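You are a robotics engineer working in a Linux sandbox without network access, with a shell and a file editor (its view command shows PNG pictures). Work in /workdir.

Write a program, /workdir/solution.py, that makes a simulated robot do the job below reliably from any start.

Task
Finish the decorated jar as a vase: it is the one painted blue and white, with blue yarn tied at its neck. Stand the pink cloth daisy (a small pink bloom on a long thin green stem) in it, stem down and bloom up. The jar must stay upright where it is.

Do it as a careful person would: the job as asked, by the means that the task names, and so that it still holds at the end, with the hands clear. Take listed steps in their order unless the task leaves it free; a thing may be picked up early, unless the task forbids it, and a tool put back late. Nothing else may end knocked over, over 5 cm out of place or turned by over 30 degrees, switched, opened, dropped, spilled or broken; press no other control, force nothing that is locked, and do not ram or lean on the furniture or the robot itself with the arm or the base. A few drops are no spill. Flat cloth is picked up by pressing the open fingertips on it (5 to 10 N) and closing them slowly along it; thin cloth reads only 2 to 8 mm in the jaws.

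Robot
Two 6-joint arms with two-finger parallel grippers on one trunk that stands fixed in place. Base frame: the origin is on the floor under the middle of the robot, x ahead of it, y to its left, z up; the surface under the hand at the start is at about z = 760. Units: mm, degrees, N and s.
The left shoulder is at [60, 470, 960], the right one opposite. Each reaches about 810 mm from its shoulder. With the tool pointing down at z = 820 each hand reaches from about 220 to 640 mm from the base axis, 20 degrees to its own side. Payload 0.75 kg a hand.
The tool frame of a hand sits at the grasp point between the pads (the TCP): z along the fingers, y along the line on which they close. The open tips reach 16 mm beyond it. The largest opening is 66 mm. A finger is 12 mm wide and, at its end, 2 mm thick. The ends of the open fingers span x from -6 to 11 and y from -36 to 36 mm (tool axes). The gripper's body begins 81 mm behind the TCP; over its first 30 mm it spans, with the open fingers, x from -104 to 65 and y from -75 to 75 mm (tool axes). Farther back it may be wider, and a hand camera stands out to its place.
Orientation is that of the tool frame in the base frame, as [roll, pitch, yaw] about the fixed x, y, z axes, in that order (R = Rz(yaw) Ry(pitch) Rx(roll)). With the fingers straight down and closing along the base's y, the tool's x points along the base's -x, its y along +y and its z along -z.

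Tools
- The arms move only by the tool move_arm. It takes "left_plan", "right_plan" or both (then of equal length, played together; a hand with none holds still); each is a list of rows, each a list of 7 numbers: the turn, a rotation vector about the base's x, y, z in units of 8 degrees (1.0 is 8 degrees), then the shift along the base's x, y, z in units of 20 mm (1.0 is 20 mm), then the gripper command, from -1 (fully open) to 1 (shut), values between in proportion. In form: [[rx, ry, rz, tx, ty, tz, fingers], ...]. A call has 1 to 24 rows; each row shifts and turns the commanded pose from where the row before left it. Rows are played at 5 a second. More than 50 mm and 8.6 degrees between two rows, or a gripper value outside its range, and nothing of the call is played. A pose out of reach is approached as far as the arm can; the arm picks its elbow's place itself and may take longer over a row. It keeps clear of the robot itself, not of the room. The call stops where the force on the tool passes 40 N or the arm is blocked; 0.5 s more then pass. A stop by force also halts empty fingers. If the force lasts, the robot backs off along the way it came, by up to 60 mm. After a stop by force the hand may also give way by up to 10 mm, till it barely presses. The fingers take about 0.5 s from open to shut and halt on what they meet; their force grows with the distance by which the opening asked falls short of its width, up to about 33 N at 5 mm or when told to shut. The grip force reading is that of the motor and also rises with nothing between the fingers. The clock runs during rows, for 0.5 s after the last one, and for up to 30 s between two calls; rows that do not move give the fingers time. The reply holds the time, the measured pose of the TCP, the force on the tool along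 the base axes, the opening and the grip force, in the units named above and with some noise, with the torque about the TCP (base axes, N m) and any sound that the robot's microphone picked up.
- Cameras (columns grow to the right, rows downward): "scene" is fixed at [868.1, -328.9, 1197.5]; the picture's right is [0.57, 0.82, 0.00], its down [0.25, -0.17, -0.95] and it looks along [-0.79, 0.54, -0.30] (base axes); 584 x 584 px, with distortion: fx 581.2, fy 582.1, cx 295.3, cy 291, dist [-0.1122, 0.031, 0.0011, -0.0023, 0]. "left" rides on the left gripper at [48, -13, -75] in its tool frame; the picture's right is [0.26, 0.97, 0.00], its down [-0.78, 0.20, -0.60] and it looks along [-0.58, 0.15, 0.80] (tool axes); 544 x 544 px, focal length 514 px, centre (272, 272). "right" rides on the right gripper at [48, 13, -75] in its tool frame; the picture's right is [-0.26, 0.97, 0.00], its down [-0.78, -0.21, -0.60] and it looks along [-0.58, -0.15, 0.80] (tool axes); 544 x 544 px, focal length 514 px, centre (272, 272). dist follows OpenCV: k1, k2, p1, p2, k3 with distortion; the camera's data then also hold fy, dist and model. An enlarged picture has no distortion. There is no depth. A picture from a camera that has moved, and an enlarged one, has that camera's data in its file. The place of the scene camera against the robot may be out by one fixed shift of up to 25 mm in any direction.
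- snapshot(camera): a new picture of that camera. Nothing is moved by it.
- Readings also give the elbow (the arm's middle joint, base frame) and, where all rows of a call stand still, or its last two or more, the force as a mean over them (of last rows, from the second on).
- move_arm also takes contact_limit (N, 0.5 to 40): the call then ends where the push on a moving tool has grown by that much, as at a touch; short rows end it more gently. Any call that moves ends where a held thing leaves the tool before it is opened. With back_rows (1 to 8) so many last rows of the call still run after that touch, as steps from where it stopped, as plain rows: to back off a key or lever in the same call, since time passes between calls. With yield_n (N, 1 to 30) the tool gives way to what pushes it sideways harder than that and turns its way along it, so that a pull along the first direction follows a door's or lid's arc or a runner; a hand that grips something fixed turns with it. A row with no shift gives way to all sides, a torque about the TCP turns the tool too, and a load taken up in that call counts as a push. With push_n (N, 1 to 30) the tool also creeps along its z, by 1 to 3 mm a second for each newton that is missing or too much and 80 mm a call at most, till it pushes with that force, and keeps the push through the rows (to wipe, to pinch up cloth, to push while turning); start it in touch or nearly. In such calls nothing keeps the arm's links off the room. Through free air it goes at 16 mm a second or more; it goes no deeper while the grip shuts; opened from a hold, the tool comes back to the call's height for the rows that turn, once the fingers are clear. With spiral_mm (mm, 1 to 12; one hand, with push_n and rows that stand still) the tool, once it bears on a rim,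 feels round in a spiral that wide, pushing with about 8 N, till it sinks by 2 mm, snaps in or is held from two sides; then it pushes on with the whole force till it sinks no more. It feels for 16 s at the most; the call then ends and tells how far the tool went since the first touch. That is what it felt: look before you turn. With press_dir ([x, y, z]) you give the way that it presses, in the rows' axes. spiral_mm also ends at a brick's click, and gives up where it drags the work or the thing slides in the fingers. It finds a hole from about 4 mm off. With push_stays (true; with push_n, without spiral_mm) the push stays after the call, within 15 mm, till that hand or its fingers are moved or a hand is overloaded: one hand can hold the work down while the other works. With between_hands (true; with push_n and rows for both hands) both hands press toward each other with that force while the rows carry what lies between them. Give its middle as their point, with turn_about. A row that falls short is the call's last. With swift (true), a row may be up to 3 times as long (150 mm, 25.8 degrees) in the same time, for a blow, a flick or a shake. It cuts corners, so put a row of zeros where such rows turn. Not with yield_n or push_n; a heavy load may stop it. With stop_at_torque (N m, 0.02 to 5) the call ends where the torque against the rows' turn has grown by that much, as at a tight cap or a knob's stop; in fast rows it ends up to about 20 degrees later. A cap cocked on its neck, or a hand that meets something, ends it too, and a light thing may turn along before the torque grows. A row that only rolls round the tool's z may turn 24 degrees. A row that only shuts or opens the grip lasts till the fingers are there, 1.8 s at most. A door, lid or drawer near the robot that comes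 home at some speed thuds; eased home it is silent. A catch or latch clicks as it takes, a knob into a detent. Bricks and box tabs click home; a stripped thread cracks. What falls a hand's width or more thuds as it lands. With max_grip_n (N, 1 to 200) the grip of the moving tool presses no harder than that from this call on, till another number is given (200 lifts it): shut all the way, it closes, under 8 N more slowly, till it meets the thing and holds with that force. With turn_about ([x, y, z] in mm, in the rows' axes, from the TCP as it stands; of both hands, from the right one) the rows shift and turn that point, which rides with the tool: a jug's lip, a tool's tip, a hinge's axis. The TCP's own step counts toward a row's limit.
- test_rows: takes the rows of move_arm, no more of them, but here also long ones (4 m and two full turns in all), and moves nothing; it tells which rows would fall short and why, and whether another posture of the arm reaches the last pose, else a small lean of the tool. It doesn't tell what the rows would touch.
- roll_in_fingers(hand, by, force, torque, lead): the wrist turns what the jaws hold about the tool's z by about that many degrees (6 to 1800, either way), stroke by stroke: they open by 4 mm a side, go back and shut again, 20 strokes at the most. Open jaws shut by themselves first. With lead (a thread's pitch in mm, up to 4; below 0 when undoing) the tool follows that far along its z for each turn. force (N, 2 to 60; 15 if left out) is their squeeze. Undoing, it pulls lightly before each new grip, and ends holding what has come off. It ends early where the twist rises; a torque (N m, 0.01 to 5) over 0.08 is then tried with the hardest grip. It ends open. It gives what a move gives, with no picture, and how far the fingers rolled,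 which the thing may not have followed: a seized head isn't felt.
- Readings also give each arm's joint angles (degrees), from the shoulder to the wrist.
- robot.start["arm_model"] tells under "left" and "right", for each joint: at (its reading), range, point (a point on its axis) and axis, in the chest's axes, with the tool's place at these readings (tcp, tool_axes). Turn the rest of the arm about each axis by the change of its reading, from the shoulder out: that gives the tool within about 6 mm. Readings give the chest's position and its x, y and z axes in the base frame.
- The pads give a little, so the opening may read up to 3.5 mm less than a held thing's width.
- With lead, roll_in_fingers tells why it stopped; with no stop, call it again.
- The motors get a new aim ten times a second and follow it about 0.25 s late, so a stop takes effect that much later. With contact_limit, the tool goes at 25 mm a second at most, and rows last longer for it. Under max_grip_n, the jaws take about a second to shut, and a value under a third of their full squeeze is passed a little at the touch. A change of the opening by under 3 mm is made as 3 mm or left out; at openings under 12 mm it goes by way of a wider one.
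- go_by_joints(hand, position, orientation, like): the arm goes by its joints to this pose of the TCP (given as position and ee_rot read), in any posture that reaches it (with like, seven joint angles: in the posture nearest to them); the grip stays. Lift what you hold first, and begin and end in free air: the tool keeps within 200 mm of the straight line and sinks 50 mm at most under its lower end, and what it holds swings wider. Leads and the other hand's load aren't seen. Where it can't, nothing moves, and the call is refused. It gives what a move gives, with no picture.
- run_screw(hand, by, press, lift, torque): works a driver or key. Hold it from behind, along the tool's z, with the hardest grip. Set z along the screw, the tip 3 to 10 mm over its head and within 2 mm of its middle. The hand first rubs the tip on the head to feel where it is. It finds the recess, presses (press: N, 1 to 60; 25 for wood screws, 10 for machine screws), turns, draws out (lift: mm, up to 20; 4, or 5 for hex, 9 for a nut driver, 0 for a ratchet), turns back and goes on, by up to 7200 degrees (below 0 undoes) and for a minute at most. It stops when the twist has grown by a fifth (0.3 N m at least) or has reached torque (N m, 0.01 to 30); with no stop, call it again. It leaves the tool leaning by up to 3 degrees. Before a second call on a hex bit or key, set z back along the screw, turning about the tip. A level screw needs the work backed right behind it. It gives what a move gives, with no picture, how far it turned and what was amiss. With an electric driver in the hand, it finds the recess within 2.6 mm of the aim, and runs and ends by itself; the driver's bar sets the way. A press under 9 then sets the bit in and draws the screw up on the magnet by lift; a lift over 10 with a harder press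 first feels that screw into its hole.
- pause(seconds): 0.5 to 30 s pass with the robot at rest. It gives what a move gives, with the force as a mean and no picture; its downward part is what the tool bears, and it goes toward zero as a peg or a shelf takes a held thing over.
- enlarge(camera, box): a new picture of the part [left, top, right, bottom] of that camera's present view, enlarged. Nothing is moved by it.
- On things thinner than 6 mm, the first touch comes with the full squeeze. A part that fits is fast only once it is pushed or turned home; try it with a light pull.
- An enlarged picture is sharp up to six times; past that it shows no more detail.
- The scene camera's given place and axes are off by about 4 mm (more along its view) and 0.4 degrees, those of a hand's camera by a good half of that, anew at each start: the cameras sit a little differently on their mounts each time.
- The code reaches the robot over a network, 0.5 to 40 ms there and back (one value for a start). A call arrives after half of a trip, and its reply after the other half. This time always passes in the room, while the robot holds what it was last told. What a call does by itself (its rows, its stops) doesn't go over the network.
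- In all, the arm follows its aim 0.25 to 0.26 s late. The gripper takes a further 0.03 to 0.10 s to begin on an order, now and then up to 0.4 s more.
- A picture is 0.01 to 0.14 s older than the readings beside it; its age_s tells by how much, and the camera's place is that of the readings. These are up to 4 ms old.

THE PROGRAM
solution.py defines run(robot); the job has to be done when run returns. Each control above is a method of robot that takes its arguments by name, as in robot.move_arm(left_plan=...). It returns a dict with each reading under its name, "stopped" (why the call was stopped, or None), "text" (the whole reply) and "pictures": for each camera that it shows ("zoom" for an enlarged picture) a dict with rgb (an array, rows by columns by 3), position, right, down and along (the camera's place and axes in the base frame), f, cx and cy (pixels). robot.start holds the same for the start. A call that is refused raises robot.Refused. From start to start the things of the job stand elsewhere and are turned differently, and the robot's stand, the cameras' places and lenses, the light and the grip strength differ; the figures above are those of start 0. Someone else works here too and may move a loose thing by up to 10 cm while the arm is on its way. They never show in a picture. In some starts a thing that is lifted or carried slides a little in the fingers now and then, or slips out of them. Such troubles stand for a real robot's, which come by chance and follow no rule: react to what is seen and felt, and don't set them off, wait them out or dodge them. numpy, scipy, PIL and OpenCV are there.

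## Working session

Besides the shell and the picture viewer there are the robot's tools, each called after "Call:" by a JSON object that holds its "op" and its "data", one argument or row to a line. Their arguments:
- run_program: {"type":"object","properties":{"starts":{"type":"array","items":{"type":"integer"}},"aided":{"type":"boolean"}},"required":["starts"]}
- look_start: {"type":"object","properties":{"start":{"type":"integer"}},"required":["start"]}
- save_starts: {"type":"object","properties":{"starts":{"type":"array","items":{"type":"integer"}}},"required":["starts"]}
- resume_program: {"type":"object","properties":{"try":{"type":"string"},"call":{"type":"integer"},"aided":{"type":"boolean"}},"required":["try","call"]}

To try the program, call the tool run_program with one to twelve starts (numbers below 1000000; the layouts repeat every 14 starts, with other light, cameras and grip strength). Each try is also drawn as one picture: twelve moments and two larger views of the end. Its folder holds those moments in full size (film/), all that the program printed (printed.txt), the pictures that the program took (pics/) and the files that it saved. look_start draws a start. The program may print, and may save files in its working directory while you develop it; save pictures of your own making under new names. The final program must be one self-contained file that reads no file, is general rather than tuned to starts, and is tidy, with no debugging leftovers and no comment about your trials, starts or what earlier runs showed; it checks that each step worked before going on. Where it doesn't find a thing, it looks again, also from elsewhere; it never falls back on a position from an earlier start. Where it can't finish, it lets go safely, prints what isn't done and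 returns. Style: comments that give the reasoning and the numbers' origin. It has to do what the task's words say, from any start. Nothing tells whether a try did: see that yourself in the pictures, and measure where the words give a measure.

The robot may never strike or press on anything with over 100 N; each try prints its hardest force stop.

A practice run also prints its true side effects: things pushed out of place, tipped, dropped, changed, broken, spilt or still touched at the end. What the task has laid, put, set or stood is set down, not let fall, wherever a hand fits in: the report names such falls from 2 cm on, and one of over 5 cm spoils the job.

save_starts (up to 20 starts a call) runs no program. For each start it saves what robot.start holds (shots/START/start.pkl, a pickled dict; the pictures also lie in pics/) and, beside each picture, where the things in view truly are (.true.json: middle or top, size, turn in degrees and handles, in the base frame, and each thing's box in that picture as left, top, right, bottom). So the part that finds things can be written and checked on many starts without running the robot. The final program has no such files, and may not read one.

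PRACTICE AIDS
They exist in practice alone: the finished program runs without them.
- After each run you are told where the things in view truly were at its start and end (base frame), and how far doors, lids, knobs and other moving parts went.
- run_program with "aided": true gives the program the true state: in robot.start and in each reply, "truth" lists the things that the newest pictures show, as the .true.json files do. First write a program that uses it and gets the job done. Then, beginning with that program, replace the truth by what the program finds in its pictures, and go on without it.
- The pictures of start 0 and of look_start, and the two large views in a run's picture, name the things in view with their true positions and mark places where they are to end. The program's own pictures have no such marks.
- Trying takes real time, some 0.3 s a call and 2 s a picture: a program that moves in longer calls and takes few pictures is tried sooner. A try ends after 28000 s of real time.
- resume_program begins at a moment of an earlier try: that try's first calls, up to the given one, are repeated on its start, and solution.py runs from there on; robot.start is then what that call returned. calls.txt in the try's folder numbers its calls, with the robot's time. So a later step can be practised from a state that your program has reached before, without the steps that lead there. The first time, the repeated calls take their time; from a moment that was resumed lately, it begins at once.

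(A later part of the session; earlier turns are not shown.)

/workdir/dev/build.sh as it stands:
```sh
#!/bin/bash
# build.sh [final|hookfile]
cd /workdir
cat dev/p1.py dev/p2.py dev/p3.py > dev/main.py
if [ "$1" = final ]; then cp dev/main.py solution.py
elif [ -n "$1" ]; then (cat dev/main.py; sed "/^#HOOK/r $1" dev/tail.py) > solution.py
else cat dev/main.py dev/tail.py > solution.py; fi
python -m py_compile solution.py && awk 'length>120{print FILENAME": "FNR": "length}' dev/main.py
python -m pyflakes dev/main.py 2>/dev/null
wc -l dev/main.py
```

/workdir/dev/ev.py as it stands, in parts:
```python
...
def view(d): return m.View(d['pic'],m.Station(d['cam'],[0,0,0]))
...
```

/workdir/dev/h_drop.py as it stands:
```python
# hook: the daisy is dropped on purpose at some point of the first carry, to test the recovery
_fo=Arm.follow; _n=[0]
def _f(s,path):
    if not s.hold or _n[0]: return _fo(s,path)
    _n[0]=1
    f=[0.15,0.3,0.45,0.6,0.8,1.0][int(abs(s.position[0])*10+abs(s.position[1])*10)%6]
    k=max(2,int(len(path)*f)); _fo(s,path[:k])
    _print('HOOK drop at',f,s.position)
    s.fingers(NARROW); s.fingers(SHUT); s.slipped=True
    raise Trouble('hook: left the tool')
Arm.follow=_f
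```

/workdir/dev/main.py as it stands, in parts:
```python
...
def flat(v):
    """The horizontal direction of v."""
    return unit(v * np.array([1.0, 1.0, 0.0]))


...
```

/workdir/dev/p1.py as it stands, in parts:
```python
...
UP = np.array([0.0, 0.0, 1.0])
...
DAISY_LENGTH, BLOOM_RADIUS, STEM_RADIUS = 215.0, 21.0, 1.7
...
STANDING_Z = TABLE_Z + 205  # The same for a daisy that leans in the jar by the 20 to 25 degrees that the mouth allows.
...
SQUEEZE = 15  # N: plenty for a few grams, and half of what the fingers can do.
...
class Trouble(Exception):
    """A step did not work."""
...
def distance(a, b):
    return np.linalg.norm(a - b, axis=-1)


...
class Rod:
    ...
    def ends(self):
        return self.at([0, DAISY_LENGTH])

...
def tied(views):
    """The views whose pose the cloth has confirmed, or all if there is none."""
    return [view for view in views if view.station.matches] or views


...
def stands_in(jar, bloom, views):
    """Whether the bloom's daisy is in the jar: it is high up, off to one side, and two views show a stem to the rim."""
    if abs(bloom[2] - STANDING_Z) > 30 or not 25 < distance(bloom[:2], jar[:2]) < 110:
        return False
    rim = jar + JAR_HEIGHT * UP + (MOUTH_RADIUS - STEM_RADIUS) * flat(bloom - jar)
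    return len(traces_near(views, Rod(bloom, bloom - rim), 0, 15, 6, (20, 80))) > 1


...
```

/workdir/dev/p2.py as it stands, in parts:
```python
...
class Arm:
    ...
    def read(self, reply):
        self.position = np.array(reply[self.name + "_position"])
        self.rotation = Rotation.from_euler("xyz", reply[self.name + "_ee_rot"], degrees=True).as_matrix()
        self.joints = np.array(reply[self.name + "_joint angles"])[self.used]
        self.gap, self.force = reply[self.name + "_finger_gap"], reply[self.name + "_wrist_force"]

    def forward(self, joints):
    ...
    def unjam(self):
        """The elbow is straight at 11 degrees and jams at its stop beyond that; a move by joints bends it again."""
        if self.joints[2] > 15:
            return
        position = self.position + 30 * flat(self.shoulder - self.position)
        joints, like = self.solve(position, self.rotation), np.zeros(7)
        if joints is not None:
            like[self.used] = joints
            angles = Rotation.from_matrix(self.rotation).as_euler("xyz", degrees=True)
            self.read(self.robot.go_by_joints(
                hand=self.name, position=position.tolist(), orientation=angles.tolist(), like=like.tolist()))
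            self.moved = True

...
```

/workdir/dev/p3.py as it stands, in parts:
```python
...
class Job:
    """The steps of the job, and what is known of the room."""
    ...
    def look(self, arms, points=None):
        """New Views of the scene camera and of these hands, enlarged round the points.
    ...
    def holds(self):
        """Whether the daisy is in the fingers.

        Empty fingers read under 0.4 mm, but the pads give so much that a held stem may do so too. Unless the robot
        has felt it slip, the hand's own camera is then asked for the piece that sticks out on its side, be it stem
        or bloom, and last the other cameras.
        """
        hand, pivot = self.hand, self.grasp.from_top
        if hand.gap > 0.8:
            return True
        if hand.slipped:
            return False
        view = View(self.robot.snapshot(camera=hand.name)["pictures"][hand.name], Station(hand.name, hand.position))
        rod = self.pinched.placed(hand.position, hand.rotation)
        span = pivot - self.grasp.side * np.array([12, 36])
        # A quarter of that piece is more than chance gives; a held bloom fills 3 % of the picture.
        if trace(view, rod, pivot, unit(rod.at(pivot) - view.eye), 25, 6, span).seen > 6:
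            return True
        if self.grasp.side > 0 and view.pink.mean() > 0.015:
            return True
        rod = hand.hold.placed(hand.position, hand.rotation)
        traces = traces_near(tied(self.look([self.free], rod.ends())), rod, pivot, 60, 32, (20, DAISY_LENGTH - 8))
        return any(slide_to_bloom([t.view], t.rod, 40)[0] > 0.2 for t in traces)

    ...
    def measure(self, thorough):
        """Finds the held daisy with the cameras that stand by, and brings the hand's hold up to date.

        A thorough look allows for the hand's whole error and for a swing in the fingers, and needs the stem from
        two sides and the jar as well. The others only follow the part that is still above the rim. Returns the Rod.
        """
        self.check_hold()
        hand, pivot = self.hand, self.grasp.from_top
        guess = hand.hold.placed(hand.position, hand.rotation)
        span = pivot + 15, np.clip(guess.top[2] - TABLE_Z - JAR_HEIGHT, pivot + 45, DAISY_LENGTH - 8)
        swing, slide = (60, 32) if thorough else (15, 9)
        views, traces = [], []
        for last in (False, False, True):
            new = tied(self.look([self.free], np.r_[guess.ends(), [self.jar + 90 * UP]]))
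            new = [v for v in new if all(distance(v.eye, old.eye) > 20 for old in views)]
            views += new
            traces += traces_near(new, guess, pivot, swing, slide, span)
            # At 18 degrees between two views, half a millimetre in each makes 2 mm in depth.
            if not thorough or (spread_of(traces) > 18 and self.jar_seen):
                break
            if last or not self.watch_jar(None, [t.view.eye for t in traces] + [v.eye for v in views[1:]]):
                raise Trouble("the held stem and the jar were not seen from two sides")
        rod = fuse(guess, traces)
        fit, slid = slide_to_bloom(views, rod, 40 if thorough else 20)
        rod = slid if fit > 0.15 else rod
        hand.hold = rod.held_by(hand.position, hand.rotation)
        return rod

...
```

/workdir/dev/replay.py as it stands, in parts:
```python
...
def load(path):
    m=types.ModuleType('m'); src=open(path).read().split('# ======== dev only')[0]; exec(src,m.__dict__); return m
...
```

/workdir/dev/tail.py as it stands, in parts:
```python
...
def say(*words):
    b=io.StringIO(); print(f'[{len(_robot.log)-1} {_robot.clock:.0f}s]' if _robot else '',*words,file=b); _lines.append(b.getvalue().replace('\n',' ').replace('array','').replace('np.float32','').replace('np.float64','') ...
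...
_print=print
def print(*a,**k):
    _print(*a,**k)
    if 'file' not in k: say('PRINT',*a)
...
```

View /workdir/tmp/b.png

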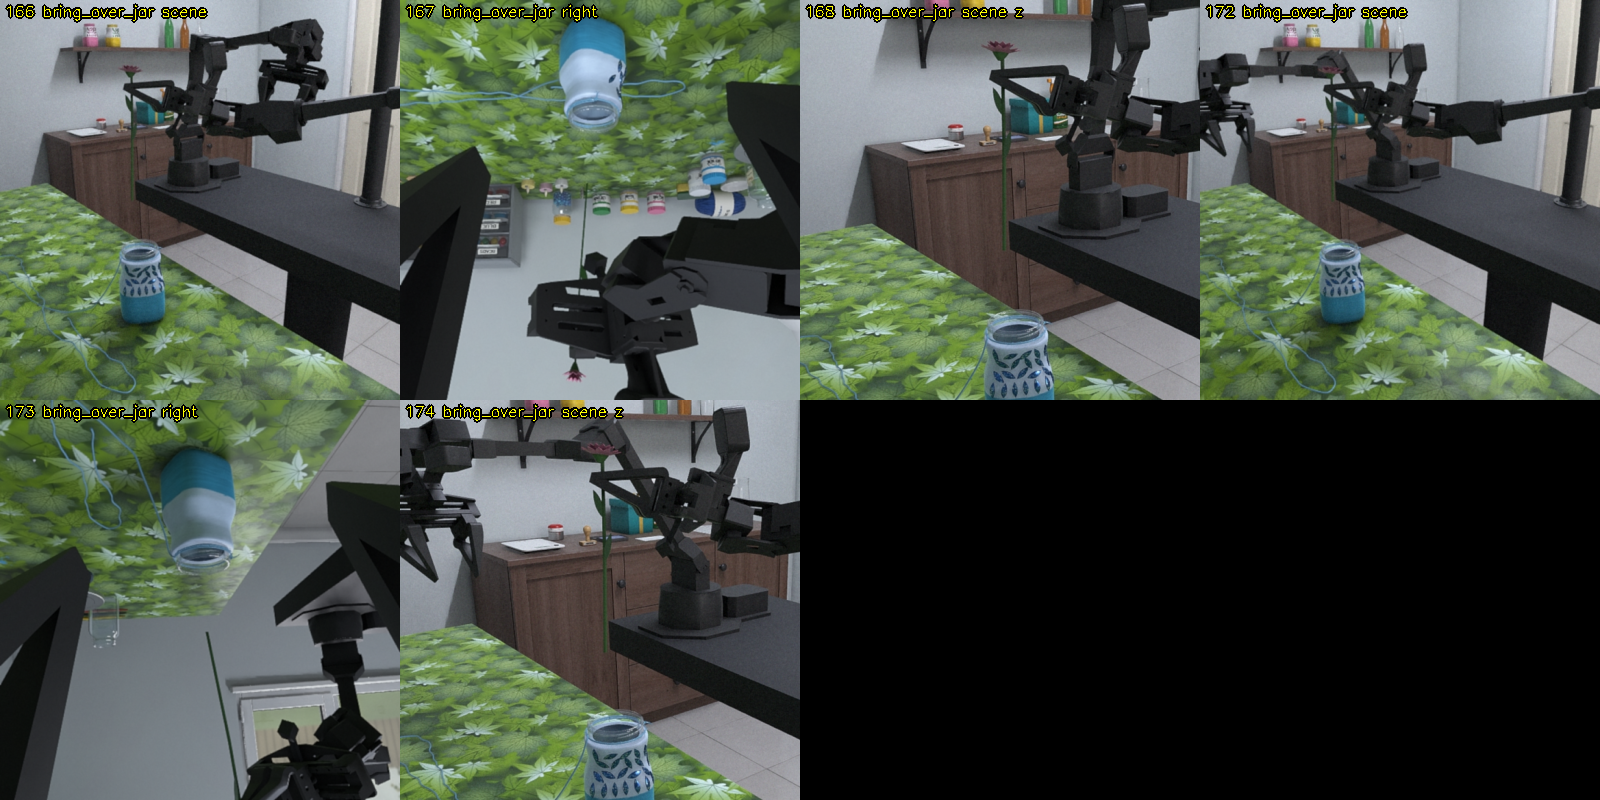

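View /workdir/tmp/a.png

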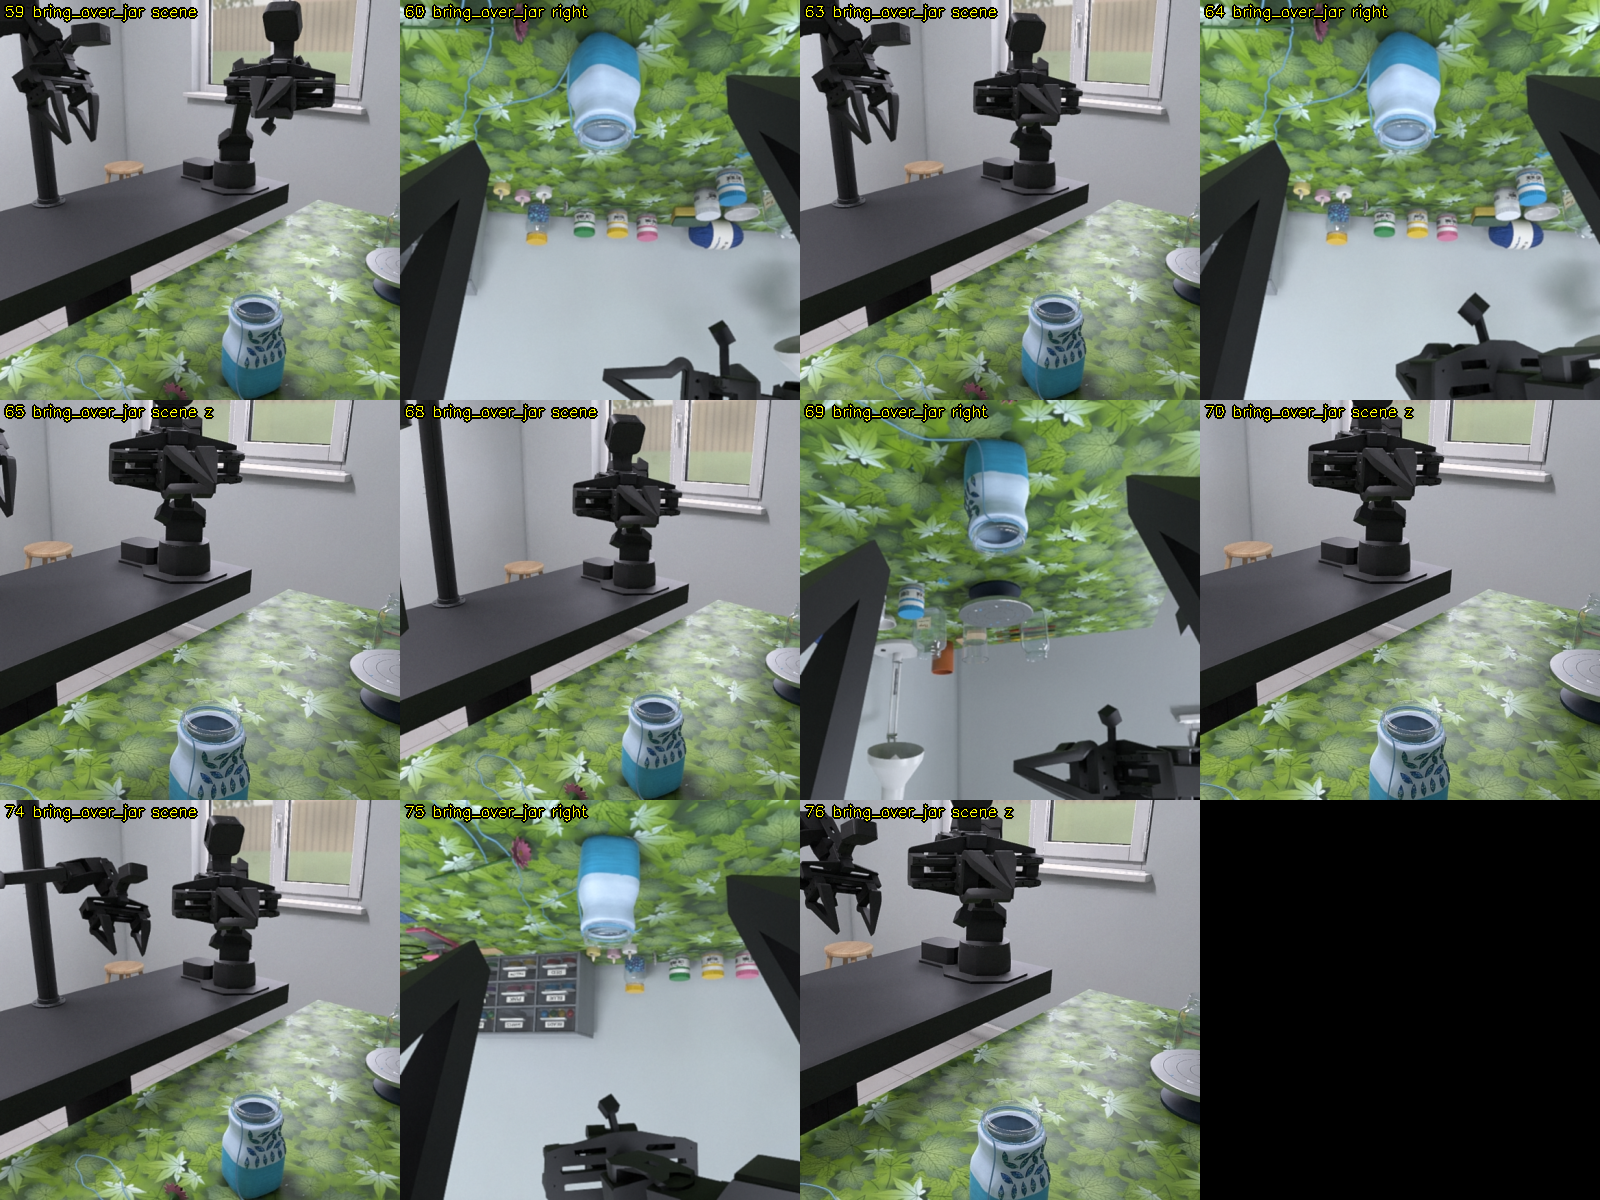

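```bash
cd /workdir && cat > dev/e_grip.py <<'E'
import sys,glob,pickle,numpy as np
for f in sorted(sum((glob.glob(f'runs/{p}*/log.pkl') for p in sys.argv[1:]),[])):
    log=pickle.load(open(f,'rb')); out=[]
    for i,(n,kw,r,tag) in enumerate(log):
        if n=='move_arm':
            h='left' if 'left_plan' in kw else 'right'
            if kw[h+'_plan'][-1][6]==1.0: out.append(f"{r[h+'_finger_gap']}/{r[h+'_grasp_force']:.0f}")
            elif out and out[-1]!='|': out.append('|')
    print(f.split('/')[1][4:],' '.join(out)[:210])
E
python dev/e_grip.py 020 021 022
```

```text
start300 1.5/17 1.5/17 1.5/17 1.5/16 1.5/17 1.5/17 1.5/17 1.5/17 1.5/17 1.5/17 1.5/17 1.5/17 1.5/17 |
start301 1.4/17 1.4/17 1.4/16 1.4/16 1.4/17 1.4/16 1.4/16 1.4/16 1.4/16 1.4/16 |
start302 0.0/7 0.0/5 0.0/6 0.0/6 0.0/6 0.0/6 0.0/5 0.0/6 0.0/6 0.0/6 0.0/6 0.0/6 0.0/6 |
start303 1.5/14 1.5/13 1.5/14 1.5/13 1.5/14 1.5/14 1.5/14 1.5/14 1.5/14 1.5/13 1.5/13 1.5/14 1.5/13 |
start304 0.0/25 0.0/25 0.0/24 0.0/25 0.0/24 0.0/24 0.0/24 0.0/24 0.0/24 |
start305 1.6/14 1.6/14 1.6/14 1.6/14 1.6/14 1.6/14 1.6/14 1.6/14 1.6/14 1.6/14 1.6/14 1.6/14 1.6/14 1.6/14 1.6/14 |
start306 1.5/16 1.5/15 1.5/16 1.5/15 1.5/16 1.5/16 1.5/16 1.5/16 1.5/16 1.5/16 1.5/16 1.5/15 1.5/16 1.5/15 1.5/16 1.5/16 |
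start307 0.0/17 0.0/17 0.0/17 0.0/17 0.0/17 0.0/17 0.0/17 0.0/17 0.0/17 0.0/17 0.0/17 0.0/17 0.0/17 |
start308 1.5/12 1.5/12 1.5/12 1.5/12 1.5/12 1.5/12 1.5/12 1.5/11 1.5/12 1.5/12 1.5/12 1.5/12 1.5/12 |
start309 1.5/13 1.5/13 1.5/13 1.5/14 1.5/13 1.5/13 1.5/13 1.5/13 1.5/14 1.5/13 1.5/13 1.5/13 1.5/13 1.5/13 1.5/13 |
start310 1.4/14 1.4/15 1.4/15 1.4/14 1.4/15 1.4/15 1.4/14 1.4/15 1.4/15 |
start311 1.4/16 1.4/16 1.6/13 1.6/13 1.6/12 1.6/13 1.6/13 1.6/13 1.6/12 1.6/13 1.6/12 1.6/12 1.6/13 |
start312 0.0/30 0.0/30 0.0/29 0.0/30 0.0/29 0.0/30 0.0/30 0.0/29 0.0/29 0.0/30 0.0/29 0.0/30 0.0/30 |
start313 1.5/14 1.5/14 1.5/14 1.5/14 1.5/14 1.5/15 1.5/14 1.5/14 1.5/14 1.5/14 1.5/14 1.5/14 1.5/14 1.5/14 1.5/14 1.5/14 |
start314 1.4/13 1.4/13 1.4/13 1.4/13 1.4/14 1.4/14 1.4/13 1.4/13 1.4/13 1.4/14 1.4/13 1.4/14 1.4/13 1.4/14 1.4/14 |
start315 1.5/17 1.5/17 1.5/17 1.5/17 1.5/17 1.5/17 1.5/17 1.5/17 1.5/17 1.5/17 1.5/17 1.5/17 1.5/17 |
start316 1.4/15 1.4/15 1.5/13 1.5/13 1.5/12 1.5/13 1.5/13 1.5/12 1.5/13 1.5/13 1.5/13 1.5/13 |
start317 0.0/20 0.0/20 0.0/20 0.0/19 0.0/19 0.0/19 0.0/20 0.0/19 0.0/19 0.0/20 |
start318 0.0/30 0.0/30 0.0/30 0.0/30 0.0/30 0.0/30 0.0/30 0.0/30 0.0/30 0.0/30 0.0/29 0.0/30 0.0/30 |
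start319 0.0/26 0.0/26 0.0/26 0.0/26 0.0/26 0.0/26 0.0/27 0.0/26 0.0/26 0.0/26 0.0/26 0.0/26 0.0/26 0.0/26 0.0/26 0.0/26 0.0/26 |
start320 1.6/12 1.6/12 1.6/13 1.6/12 1.6/12 1.6/12 1.6/12 1.6/13 0.0/19 |
start321 1.5/14 0.0/27 0.0/28 0.0/27 0.0/28 0.0/27 0.0/27 0.0/27 0.0/27 0.0/27 0.0/27 0.0/27 0.0/27 |
start322 1.4/16 1.4/16 1.4/17 1.4/16 1.4/17 1.4/17 1.4/17 1.4/16 1.4/16 1.4/16 |
start323 0.4/2 0.4/2 0.2/1 0.2/1 0.2/0 0.2/1 0.2/0 0.2/0 0.2/1 0.2/1 0.2/0 0.2/1 |
start0 1.3/17 1.3/17 1.3/16 | 0.0/0 0.0/0 0.0/0 | 0.0/0 | 0.0/30 0.0/30 0.0/30 0.0/30 0.0/30 0.0/30 0.0/30 0.0/30 0.0/30 0.0/30 |
start1 0.5/2 0.5/2 0.2/0 | 1.0/0 1.0/0 | 1.0/0 | 1.0/0 1.0/0 1.0/0 1.0/0 1.0/0 | 0.0/31 0.0/30 0.0/31 0.0/31 0.0/31 0.0/31 0.0/31 0.0/31 0.0/31 0.0/31 0.0/31 |
start11 0.0/19 0.0/19 0.0/19 | 0.0/0 0.0/0 | 0.0/0 | 0.0/28 0.0/29 0.0/29 0.0/28 0.0/28 0.0/28 0.0/28 0.0/28 0.0/29 0.0/28 |
start13 0.0/19 0.0/18 0.0/19 | 0.0/11
start2 0.0/22 0.0/22 0.0/21 | 0.0/13 0.0/13 | 0.0/13 0.0/13 0.0/13 0.0/13 0.0/12 0.0/13 0.0/13 0.0/13 0.0/13 0.0/12 0.0/13 0.0/13 0.0/13 | 0.0/22 0.0/22 0.0/22 0.0/22 0.0/22 0.0/22 0.0/22 0.0/22 0.0/22 0.0/22 0.0/22 |
start3 1.5/15 1.5/15 1.5/16 | 0.0/0 0.0/0 | 0.0/0 | 0.8/1 0.5/1 0.5/1 0.5/1 0.5/1 0.5/0 0.5/1 0.5/1 0.5/0 0.5/0 0.5/0 0.5/1 0.5/0 0.5/1 0.5/1 0.5/1 |
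start4 1.6/20 1.6/20 1.6/20 | 0.0/7 0.0/8 | 0.0/8 | 1.6/20 1.9/20 1.6/20 1.6/20 1.6/20 1.6/21 1.6/20 1.6/20 1.6/20 1.6/20 1.6/20 1.6/20 1.6/20 1.6/20 1.6/20 |
start5 1.3/16 1.3/16 0.0/31 | 1.3/16 1.3/15 1.6/16 1.6/16 1.6/16 1.6/16 1.6/16 1.6/16 1.6/16 1.6/16 |
start6 1.4/17 1.4/17 1.4/17 | 0.0/0 0.0/0 0.0/0 | 0.0/0 | 1.7/14 1.7/14 1.7/14 1.7/14 1.7/14 1.7/13 | 1.7/14 1.4/14 1.4/14 1.4/14 1.4/14 1.4/14 | 1.4/17 1.4/17 1.4/16 1.4/17 1.4/17 1.4/17 1.4/17 1.4/17 1.4/17 1.4/17 1
start7 1.4/16 1.4/15 1.4/17 | 1.4/17 1.6/17 1.4/17 1.4/17 1.4/17 1.4/17 1.4/17 1.4/17 1.4/17 1.4/18 1.4/17 1.4/17 1.4/17 1.4/17 1.4/16 1.4/17 |
start8 0.0/20 0.0/20 0.0/20 | 0.2/0 0.2/0 | 0.2/0 | 1.8/14 1.8/13 1.8/13 1.8/14 1.8/14 1.8/13 1.8/13 1.8/13 | 0.2/23 0.0/24 0.0/24 0.0/24 | 0.0/24 0.0/23 | 0.0/24 0.0/24 0.0/24 0.0/24 0.0/25 0.0/24 |
start9 1.5/17 1.5/18 1.5/18 | 0.7/0 0.7/0 | 0.7/0 | 0.0/25 0.0/25 0.0/26 0.0/25 0.0/25 0.0/25 0.0/25 0.0/25 0.0/26 0.0/26 0.0/25 |
```

```bash
cd /workdir && python - <<'E'
import glob,re
from collections import Counter
tot=0; bad=[]
for f in sorted(glob.glob('runs/0[12][0-9]*/say.txt')):
    if f<'runs/015': continue
    prev=''
    for l in open(f):
        if ' look [' in l:
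            for n,k in re.findall(r"\('([slr])', (\d+),",l):
                tot+=1
                if int(k)==0: bad.append((f.split('/')[1],l.split(']')[0][1:],n))
print(tot,len(bad)); print(bad)
E
```

```text
2705 32
[('015_start77', '37 36s', 'l'), ('016_start107', '43 34s', 'l'), ('016_start110', '72 68s', 'l'), ('017_start138', '39 41s', 'l'), ('017_start166', '100 92s', 'l'), ('017_start194', '30 29s', 'l'), ('017_start194', '42 42s', 'l'), ('017_start222', '36 35s', 'l'), ('018_start0', '52 52s', 'l'), ('018_start2', '4 2s', 'l'), ('018_start2', '10 11s', 'l'), ('018_start2', '15 16s', 'l'), ('018_start2', '20 24s', 'l'), ('018_start2', '25 30s', 'l'), ('018_start2', '30 36s', 'l'), ('018_start2', '35 42s', 'l'), ('018_start2', '40 48s', 'l'), ('020_start308', '56 49s', 'l'), ('020_start310', '4 2s', 's'), ('020_start310', '4 2s', 'l'), ('020_start310', '4 2s', 'r'), ('021_start315', '39 35s', 'l'), ('021_start317', '39 39s', 'l'), ('021_start323', '39 38s', 'l'), ('022_start0', '13 15s', 'l'), ('022_start2', '4 2s', 'l'), ('022_start2', '138 132s', 'r'), ('022_start3', '104 105s', 'r'), ('022_start8', '174 171s', 'r'), ('022_start8', '179 174s', 'r'), ('022_start8', '183 177s', 'r'), ('022_start8', '190 190s', 'r')]
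```

```bash
cd /workdir && python - <<'E'
def sub(p,a,b):
    s=open(p).read(); assert s.count(a)==1,(p,a); open(p,'w').write(s.replace(a,b))
sub('dev/p2.py','''        self.gap, self.force = reply[self.name + "_finger_gap"], reply[self.name + "_wrist_force"]
''','''        self.gap, self.squeeze = reply[self.name + "_finger_gap"], reply[self.name + "_grasp_force"]
        self.force = reply[self.name + "_wrist_force"]
''')
sub('dev/p3.py','''        Empty fingers read under 0.4 mm, but the pads give so much that a held stem may do so too. Unless the robot
        has felt it slip, the hand's own camera is then asked for the piece that sticks out on its side, be it stem
        or bloom, and last the other cameras.
        """
        hand, pivot = self.hand, self.grasp.from_top
        if hand.gap > 0.8:
''','''        Fingers that squeeze and yet stay apart have it. But the pads give by as much as the stem is thick, so they
        may also read as if empty. Unless the robot has felt a slip, the hand's own camera is then asked for the piece
        that sticks out on its side, be it stem or bloom, and last the other cameras.
        """
        hand, pivot = self.hand, self.grasp.from_top
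        if hand.gap > STEM_RADIUS / 2 and hand.squeeze > SQUEEZE / 3:
''')
sub('dev/p3.py','''        views, traces = [], []
        for last in (False, False, True):
            new = tied(self.look([self.free], np.r_[guess.ends(), [self.jar + 90 * UP]]))
            new = [v for v in new if all(distance(v.eye, old.eye) > 20 for old in views)]
            views += new
''','''        views, traces, tried = [], [], []
        for last in (False, False, True):
            from_scene, from_hand = self.look([self.free], np.r_[guess.ends(), [self.jar + 90 * UP]])
            new = [v for v in tied([from_scene, from_hand]) if all(distance(v.eye, old.eye) > 20 for old in views)]
            views += new
            tried.append(from_hand.eye)
''')
sub('dev/p3.py','''[t.view.eye for t in traces] + [v.eye for v in views[1:]])''','''[t.view.eye for t in traces] + tried)''')
sub('dev/p1.py','''    if abs(bloom[2] - STANDING_Z) > 30 or not 25 < distance(bloom[:2], jar[:2]) < 110:
''','''    # With the tip on the jar's floor, the mouth leaves the bloom about 55 mm off the axis. One that hangs on the
    # jar's wall leans farther.
    if max(abs(bloom[2] - STANDING_Z), abs(distance(bloom[:2], jar[:2]) - 55)) > 30:
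''')
E
cat > dev/h_unjam.py <<'E'
# hook: pretend once, after the first carry, that the elbow is at its stop
_go=Job.go; _n=[0]
def _g(s,arm,joints):
    _go(s,arm,joints)
    if arm.hold and not _n[0]:
        _n[0]=1; p=arm.position.copy(); q=arm.joints.copy(); R=arm.rotation.copy()
        arm.joints[2]=10; arm.unjam()
        _print('HOOK moved',arm.position-p,'joints',q,arm.joints,'turn',np.degrees(Rotation.from_matrix(arm.rotation@R.T).magnitude()),'gap',arm.gap)
        raise Trouble('hook')
Job.go=_g
E
dev/build.sh dev/h_unjam.py
```

```text
1442 dev/main.py
```

Call:
{"op": "run_program", "data": {
  "starts": [1,2,8],
  "aided": true
}}

```text
start 1: the program ran to its end; ended at 96 s after 110 calls; force stops 0; side effects: none; picture: runs/023_start1/film.png
truly, at the start (base frame, mm): cloth daisy middle [404.0, 233.0, 781.0], turned -93.0 degrees; leaf-patterned jar middle [536.0, -87.0, 827.0], turned 67.0 degrees; banding wheel head middle [630.0, 320.0, 814.0], turned to -0.0 degrees (shut 0.0, open 360.0)
truly, at the end (base frame, mm): cloth daisy middle [536.0, -87.0, 869.0], turned -25.0 degrees; leaf-patterned jar middle [536.0, -87.0, 827.0], turned 67.0 degrees; length of yarn middle [592.0, -238.0, 767.0]
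truly, parts that move: banding wheel head turns from 0 (shut) to 360 (open) degrees: -0 at the start, -0 to -0 on the way, -0 at the end; white tea light button slides from 0 (shut) to 2 (open) mm: -0 at the start, -0 to -0 on the way, -0 at the end
Trouble: the daisy is no longer where it was seen
HOOK moved [-15.2  15.1 -35.1] joints [ 42.   43.4  41.9  71.1  28.  -70.8] [ 41.8  37.5  57.6  84.2  27.  -85.7] turn 2.807713255886704 gap 0.0
Trouble: hook
The daisy stands in the jar.
cpu 14

start 2: the program ran to its end; ended at 83 s after 88 calls; force stops 0; side effects: none; picture: runs/023_start2/film.png
truly, at the start (base frame, mm): cloth daisy middle [216.0, -702.0, 781.0], turned -162.0 degrees; leaf-patterned jar middle [34.0, -927.0, 827.0], turned 44.0 degrees
truly, at the end (base frame, mm): cloth daisy middle [28.0, -925.0, 869.0], turned -119.0 degrees; leaf-patterned jar middle [34.0, -927.0, 827.0], turned 44.0 degrees; length of yarn middle [27.0, -1088.0, 767.0]
truly, parts that move: banding wheel head turns from 0 (shut) to 360 (open) degrees: -0 at the start, -0 to -0 on the way, -0 at the end
HOOK moved [  4.4  21.8 -16.3] joints [-68.8  14.   90.3 -84.7  88.1 103.6] [-67.1  11.5  97.  -84.1  89.4 105.6] turn 2.310795896538905 gap 0.0
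Trouble: hook
The daisy stands in the jar.
cpu 13

start 8: the program ran to its end; ended at 75 s after 86 calls; force stops 0; side effects: none; picture: runs/023_start8/film.png
truly, at the start (base frame, mm): cloth daisy middle [459.0, 78.0, 781.0], turned 7.0 degrees; leaf-patterned jar middle [489.0, -51.0, 827.0], turned 152.0 degrees
truly, at the end (base frame, mm): cloth daisy middle [484.0, -53.0, 868.0], turned -84.0 degrees; leaf-patterned jar middle [489.0, -51.0, 827.0], turned 152.0 degrees; length of yarn middle [618.0, -169.0, 768.0]; banding wheel head middle [730.0, 320.0, 814.0], turned to -0.0 degrees (shut 0.0, open 360.0)
truly, parts that move: banding wheel head turns from 0 (shut) to 360 (open) degrees: -0 at the start, -0 to -0 on the way, -0 at the end
HOOK moved [-13.3  16.6 -31.4] joints [  57.3   30.9   70.8 -122.8   30.   123.2] [  57.6   27.7   80.6 -127.7   32.3  129.3] turn 2.723817933513778 gap 0.0
Trouble: hook
The daisy stands in the jar.
cpu 10
```

```bash
cd /workdir && python - <<'E'
def sub(p,a,b):
    s=open(p).read(); assert s.count(a)==1,(p,a); open(p,'w').write(s.replace(a,b))
sub('dev/p2.py','''        position = self.position + 30 * flat(self.shoulder - self.position)
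''','''        # Such a move is not corrected for the arm's sag, which comes to 35 mm when it is stretched out.
        position = self.position + 40 * flat(self.shoulder - self.position) + 35 * UP
''')
E
dev/build.sh dev/h_drop.py
```

```text
1443 dev/main.py
```

Call:
{"op": "run_program", "data": {
  "starts": [14,15,16,17,18,19,21,22,24,25,26,27],
  "aided": true
}}

```text
start 14: the program ran to its end; ended at 183 s after 208 calls; force stops 0; side effects: none; picture: runs/024_start14/film.png
truly, at the start (base frame, mm): cloth daisy middle [455.0, 115.0, 781.0], turned 91.0 degrees; leaf-patterned jar middle [405.0, -64.0, 827.0], turned -32.0 degrees; banding wheel head middle [630.0, 320.0, 814.0], turned to -0.0 degrees (shut 0.0, open 360.0)
truly, at the end (base frame, mm): cloth daisy middle [424.0, -72.0, 859.0], turned -8.0 degrees; leaf-patterned jar middle [405.0, -64.0, 827.0], turned -32.0 degrees
truly, parts that move: banding wheel head turns from 0 (shut) to 360 (open) degrees: -0 at the start, -0 to -0 on the way, -0 at the end
Trouble: the daisy did not come up with the fingers
HOOK drop at 0.15 [451.7 252.4 876.8]
Trouble: hook: left the tool
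Trouble: the daisy has left the fingers
The daisy stands in the jar.
cpu 26

start 15: the program ran to its end; ended at 153 s after 163 calls; force stops 0; side effects: none; picture: runs/024_start15/film.png
truly, at the start (base frame, mm): cloth daisy middle [405.0, 232.0, 781.0], turned -93.0 degrees; leaf-patterned jar middle [536.0, -87.0, 827.0], turned 67.0 degrees; banding wheel head middle [630.0, 320.0, 814.0], turned to -0.0 degrees (shut 0.0, open 360.0)
truly, at the end (base frame, mm): cloth daisy middle [531.0, -108.0, 858.0], turned -73.0 degrees; leaf-patterned jar middle [536.0, -87.0, 827.0], turned 67.0 degrees; length of yarn middle [592.0, -238.0, 767.0]; banding wheel head middle [630.0, 320.0, 814.0], turned to -0.0 degrees (shut 0.0, open 360.0); banding wheel middle [630.0, 320.0, 781.0], turned -90.0 degrees
truly, parts that move: banding wheel head turns from 0 (shut) to 360 (open) degrees: -0 at the start, -0 to -0 on the way, -0 at the end
Trouble: the daisy is no longer where it was seen
HOOK drop at 0.3 [354.6 105.7 918.5]
Trouble: hook: left the tool
Trouble: the daisy has left the fingers
The daisy stands in the jar.
cpu 25

start 16: the program ran to its end; ended at 157 s after 159 calls; force stops 0; side effects: none; picture: runs/024_start16/film.png
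truly, at the start (base frame, mm): cloth daisy middle [216.0, -702.0, 781.0], turned -162.0 degrees; leaf-patterned jar middle [34.0, -927.0, 827.0], turned 44.0 degrees
truly, at the end (base frame, mm): cloth daisy middle [13.0, -929.0, 858.0], turned -178.0 degrees; leaf-patterned jar middle [34.0, -927.0, 827.0], turned 44.0 degrees; length of yarn middle [27.0, -1088.0, 767.0]; banding wheel head middle [420.0, -1030.0, 814.0], turned to -0.0 degrees (shut 0.0, open 360.0); banding wheel middle [420.0, -1030.0, 781.0], turned -180.0 degrees; blue paint pot lid middle [345.0, -1205.0, 818.0], turned -170.0 degrees
truly, parts that move: banding wheel head turns from 0 (shut) to 360 (open) degrees: -0 at the start, -0 to -0 on the way, -0 at the end
Trouble: the daisy is no longer where it was seen
HOOK drop at 0.15 [ 209.9 -806.1  875.6]
Trouble: hook: left the tool
Trouble: the daisy has left the fingers
The daisy stands in the jar.
cpu 25

start 17: the program ran to its end; ended at 135 s after 154 calls; force stops 0; side effects: none; picture: runs/024_start17/film.png
truly, at the start (base frame, mm): cloth daisy middle [390.0, 196.0, 780.0], turned -137.0 degrees; leaf-patterned jar middle [545.0, 79.0, 827.0], turned 99.0 degrees; length of yarn middle [465.0, 102.0, 767.0]
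truly, at the end (base frame, mm): cloth daisy middle [549.0, 77.0, 869.0], turned -82.0 degrees; leaf-patterned jar middle [545.0, 79.0, 827.0], turned 99.0 degrees; length of yarn middle [466.0, 102.0, 767.0]; banding wheel head middle [630.0, 520.0, 814.0], turned to -0.0 degrees (shut 0.0, open 360.0)
truly, parts that move: banding wheel head turns from 0 (shut) to 360 (open) degrees: -0 at the start, -0 to -0 on the way, -0 at the end
HOOK drop at 0.15 [337.3 132.3 873.7]
Trouble: hook: left the tool
Trouble: the daisy has left the fingers
The daisy stands in the jar.
cpu 24

start 18: the program ran to its end; ended at 165 s after 163 calls; force stops 0; side effects: none; picture: runs/024_start18/film.png
truly, at the start (base frame, mm): cloth daisy middle [406.0, 242.0, 781.0], turned -35.0 degrees; leaf-patterned jar middle [411.0, -44.0, 827.0], turned 176.0 degrees; length of yarn middle [536.0, 58.0, 767.0]
truly, at the end (base frame, mm): cloth daisy middle [434.0, -49.0, 860.0], turned -3.0 degrees; leaf-patterned jar middle [411.0, -44.0, 827.0], turned 176.0 degrees
truly, parts that move: banding wheel head turns from 0 (shut) to 360 (open) degrees: -0 at the start, -0 to -0 on the way, -0 at the end
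HOOK drop at 0.6 [ 425.5   -8.1 1130.3]
Trouble: hook: left the tool
Trouble: the daisy has left the fingers
The daisy stands in the jar.
cpu 24

start 19: the program ran to its end; ended at 138 s after 149 calls; force stops 0; side effects: none; picture: runs/024_start19/film.png
truly, at the start (base frame, mm): cloth daisy middle [377.0, 164.0, 781.0], turned -150.0 degrees; leaf-patterned jar middle [488.0, -59.0, 827.0], turned -97.0 degrees; length of yarn middle [396.0, 74.0, 752.0]; banding wheel head middle [630.0, 320.0, 814.0], turned to -0.0 degrees (shut 0.0, open 360.0)
truly, at the end (base frame, mm): cloth daisy middle [494.0, -37.0, 859.0], turned 63.0 degrees; leaf-patterned jar middle [488.0, -59.0, 827.0], turned -97.0 degrees; length of yarn middle [396.0, 74.0, 752.0]
truly, parts that move: banding wheel head turns from 0 (shut) to 360 (open) degrees: -0 at the start, -0 to -0 on the way, -0 at the end; leaf punch lever turns from 0 (shut) to 14 (open) degrees: -0 at the start, -0 to -0 on the way, -0 at the end
HOOK drop at 1.0 [ 488.5  -56.1 1153.2]
Trouble: hook: left the tool
Trouble: the daisy has left the fingers
The daisy stands in the jar.
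cpu 25

start 21: the program ran to its end; ended at 168 s after 180 calls; force stops 0; side effects: none; picture: runs/024_start21/film.png
truly, at the start (base frame, mm): cloth daisy middle [419.0, 76.0, 781.0], turned 98.0 degrees; leaf-patterned jar middle [443.0, -114.0, 827.0], turned 1.0 degrees; length of yarn middle [327.0, -226.0, 767.0]
truly, at the end (base frame, mm): cloth daisy middle [460.0, -123.0, 858.0], turned -28.0 degrees; leaf-patterned jar middle [443.0, -114.0, 827.0], turned 1.0 degrees; length of yarn middle [327.0, -226.0, 767.0]
truly, parts that move: banding wheel head turns from 0 (shut) to 360 (open) degrees: -0 at the start, -0 to -0 on the way, -0 at the end
HOOK drop at 0.15 [419.7 165.6 866.3]
Trouble: hook: left the tool
Trouble: the daisy has left the fingers
The daisy stands in the jar.
cpu 30

start 22: the program ran to its end; ended at 187 s after 206 calls; force stops 0; side effects: none; picture: runs/024_start22/film.png
truly, at the start (base frame, mm): cloth daisy middle [459.0, 78.0, 781.0], turned 7.0 degrees; leaf-patterned jar middle [489.0, -51.0, 827.0], turned 152.0 degrees
truly, at the end (base frame, mm): cloth daisy middle [477.0, -71.0, 859.0], turned -81.0 degrees; leaf-patterned jar middle [489.0, -51.0, 827.0], turned 152.0 degrees; length of yarn middle [618.0, -169.0, 768.0]; banding wheel head middle [730.0, 320.0, 814.0], turned to -0.0 degrees (shut 0.0, open 360.0)
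truly, parts that move: banding wheel head turns from 0 (shut) to 360 (open) degrees: -0 at the start, -0 to -0 on the way, -0 at the end
HOOK drop at 0.6 [ 588.5   73.5 1100.9]
Trouble: hook: left the tool
Trouble: the daisy has left the fingers
The daisy stands in the jar.
cpu 32

start 24: the program ran to its end; ended at 132 s after 148 calls; force stops 0; side effects: none; picture: runs/024_start24/film.png
truly, at the start (base frame, mm): cloth daisy middle [370.0, 248.0, 781.0], turned -93.0 degrees; leaf-patterned jar middle [473.0, -84.0, 827.0], turned -82.0 degrees; length of yarn middle [358.0, 28.0, 710.0]
truly, at the end (base frame, mm): cloth daisy middle [479.0, -104.0, 860.0], turned -82.0 degrees; leaf-patterned jar middle [473.0, -84.0, 827.0], turned -82.0 degrees; length of yarn middle [358.0, 28.0, 710.0]; banding wheel head middle [680.0, 320.0, 814.0], turned to -0.0 degrees (shut 0.0, open 360.0)
truly, parts that move: banding wheel head turns from 0 (shut) to 360 (open) degrees: -0 at the start, -0 to -0 on the way, -0 at the end
HOOK drop at 0.15 [372.  155.3 873. ]
Trouble: hook: left the tool
Trouble: the daisy has left the fingers
The daisy stands in the jar.
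cpu 21

start 25: the program ran to its end; ended at 188 s after 198 calls; force stops 0; side effects: none; picture: runs/024_start25/film.png
truly, at the start (base frame, mm): cloth daisy middle [443.0, 162.0, 781.0], turned -106.0 degrees; leaf-patterned jar middle [503.0, -88.0, 827.0], turned -121.0 degrees; length of yarn middle [468.0, 69.0, 762.0]
truly, at the end (base frame, mm): cloth daisy middle [513.0, -105.0, 859.0], turned -54.0 degrees; leaf-patterned jar middle [501.0, -88.0, 827.0], turned -119.0 degrees; length of yarn middle [468.0, 69.0, 761.0]; banding wheel head middle [680.0, 270.0, 814.0], turned to -0.0 degrees (shut 0.0, open 360.0)
truly, parts that move: banding wheel head turns from 0 (shut) to 360 (open) degrees: -0 at the start, -0 to -0 on the way, -0 at the end
HOOK drop at 0.45 [ 507.8   36.5 1001.6]
Trouble: hook: left the tool
Trouble: the daisy has left the fingers
The daisy stands in the jar.
cpu 33

start 26: the program ran to its end; ended at 464 s after 494 calls; force stops 0; side effects: daisy on the floor; daisy was dropped, not set down; picture: runs/024_start26/film.png
truly, at the start (base frame, mm): cloth daisy middle [361.0, 141.0, 775.0], turned -168.0 degrees; leaf-patterned jar middle [468.0, -86.0, 827.0], turned -109.0 degrees; length of yarn middle [401.0, 55.0, 732.0]
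truly, at the end (base frame, mm): leaf-patterned jar middle [468.0, -86.0, 827.0], turned -109.0 degrees; square glass jar middle [615.0, 445.0, 822.0], turned -90.0 degrees; paint brush middle [657.0, 586.0, 765.0], turned 0.0 degrees; paint brush middle [652.0, 546.0, 765.0], turned -2.0 degrees; paint brush middle [664.0, 628.0, 765.0], turned 2.0 degrees
truly, parts that move: banding wheel head turns from 0 (shut) to 360 (open) degrees: -0 at the start, -0 to -0 on the way, -0 at the end
HOOK drop at 0.15 [276.5 117.4 861.1]
Trouble: hook: left the tool
Trouble: the daisy has left the fingers
Trouble: the daisy was not found
Trouble: the daisy was not found
Trouble: the daisy was not found
Trouble: the daisy was not found
Trouble: the daisy was not found
Not done: the daisy was not seen standing in the jar.
cpu 93

start 27: the program ran to its end; ended at 147 s after 158 calls; force stops 0; side effects: none; picture: runs/024_start27/film.png
truly, at the start (base frame, mm): cloth daisy middle [427.0, -12.0, 781.0], turned 146.0 degrees; leaf-patterned jar middle [479.0, -318.0, 827.0], turned 106.0 degrees; banding wheel head middle [630.0, 120.0, 814.0], turned to -0.0 degrees (shut 0.0, open 360.0)
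truly, at the end (base frame, mm): cloth daisy middle [480.0, -298.0, 859.0], turned 84.0 degrees; leaf-patterned jar middle [479.0, -318.0, 827.0], turned 106.0 degrees; length of yarn middle [618.0, -401.0, 767.0]
truly, parts that move: banding wheel head turns from 0 (shut) to 360 (open) degrees: -0 at the start, -0 to -0 on the way, -0 at the end
HOOK drop at 0.45 [ 458.9  -59.5 1054.4]
Trouble: hook: left the tool
Trouble: the daisy has left the fingers
The daisy stands in the jar.
cpu 26
```

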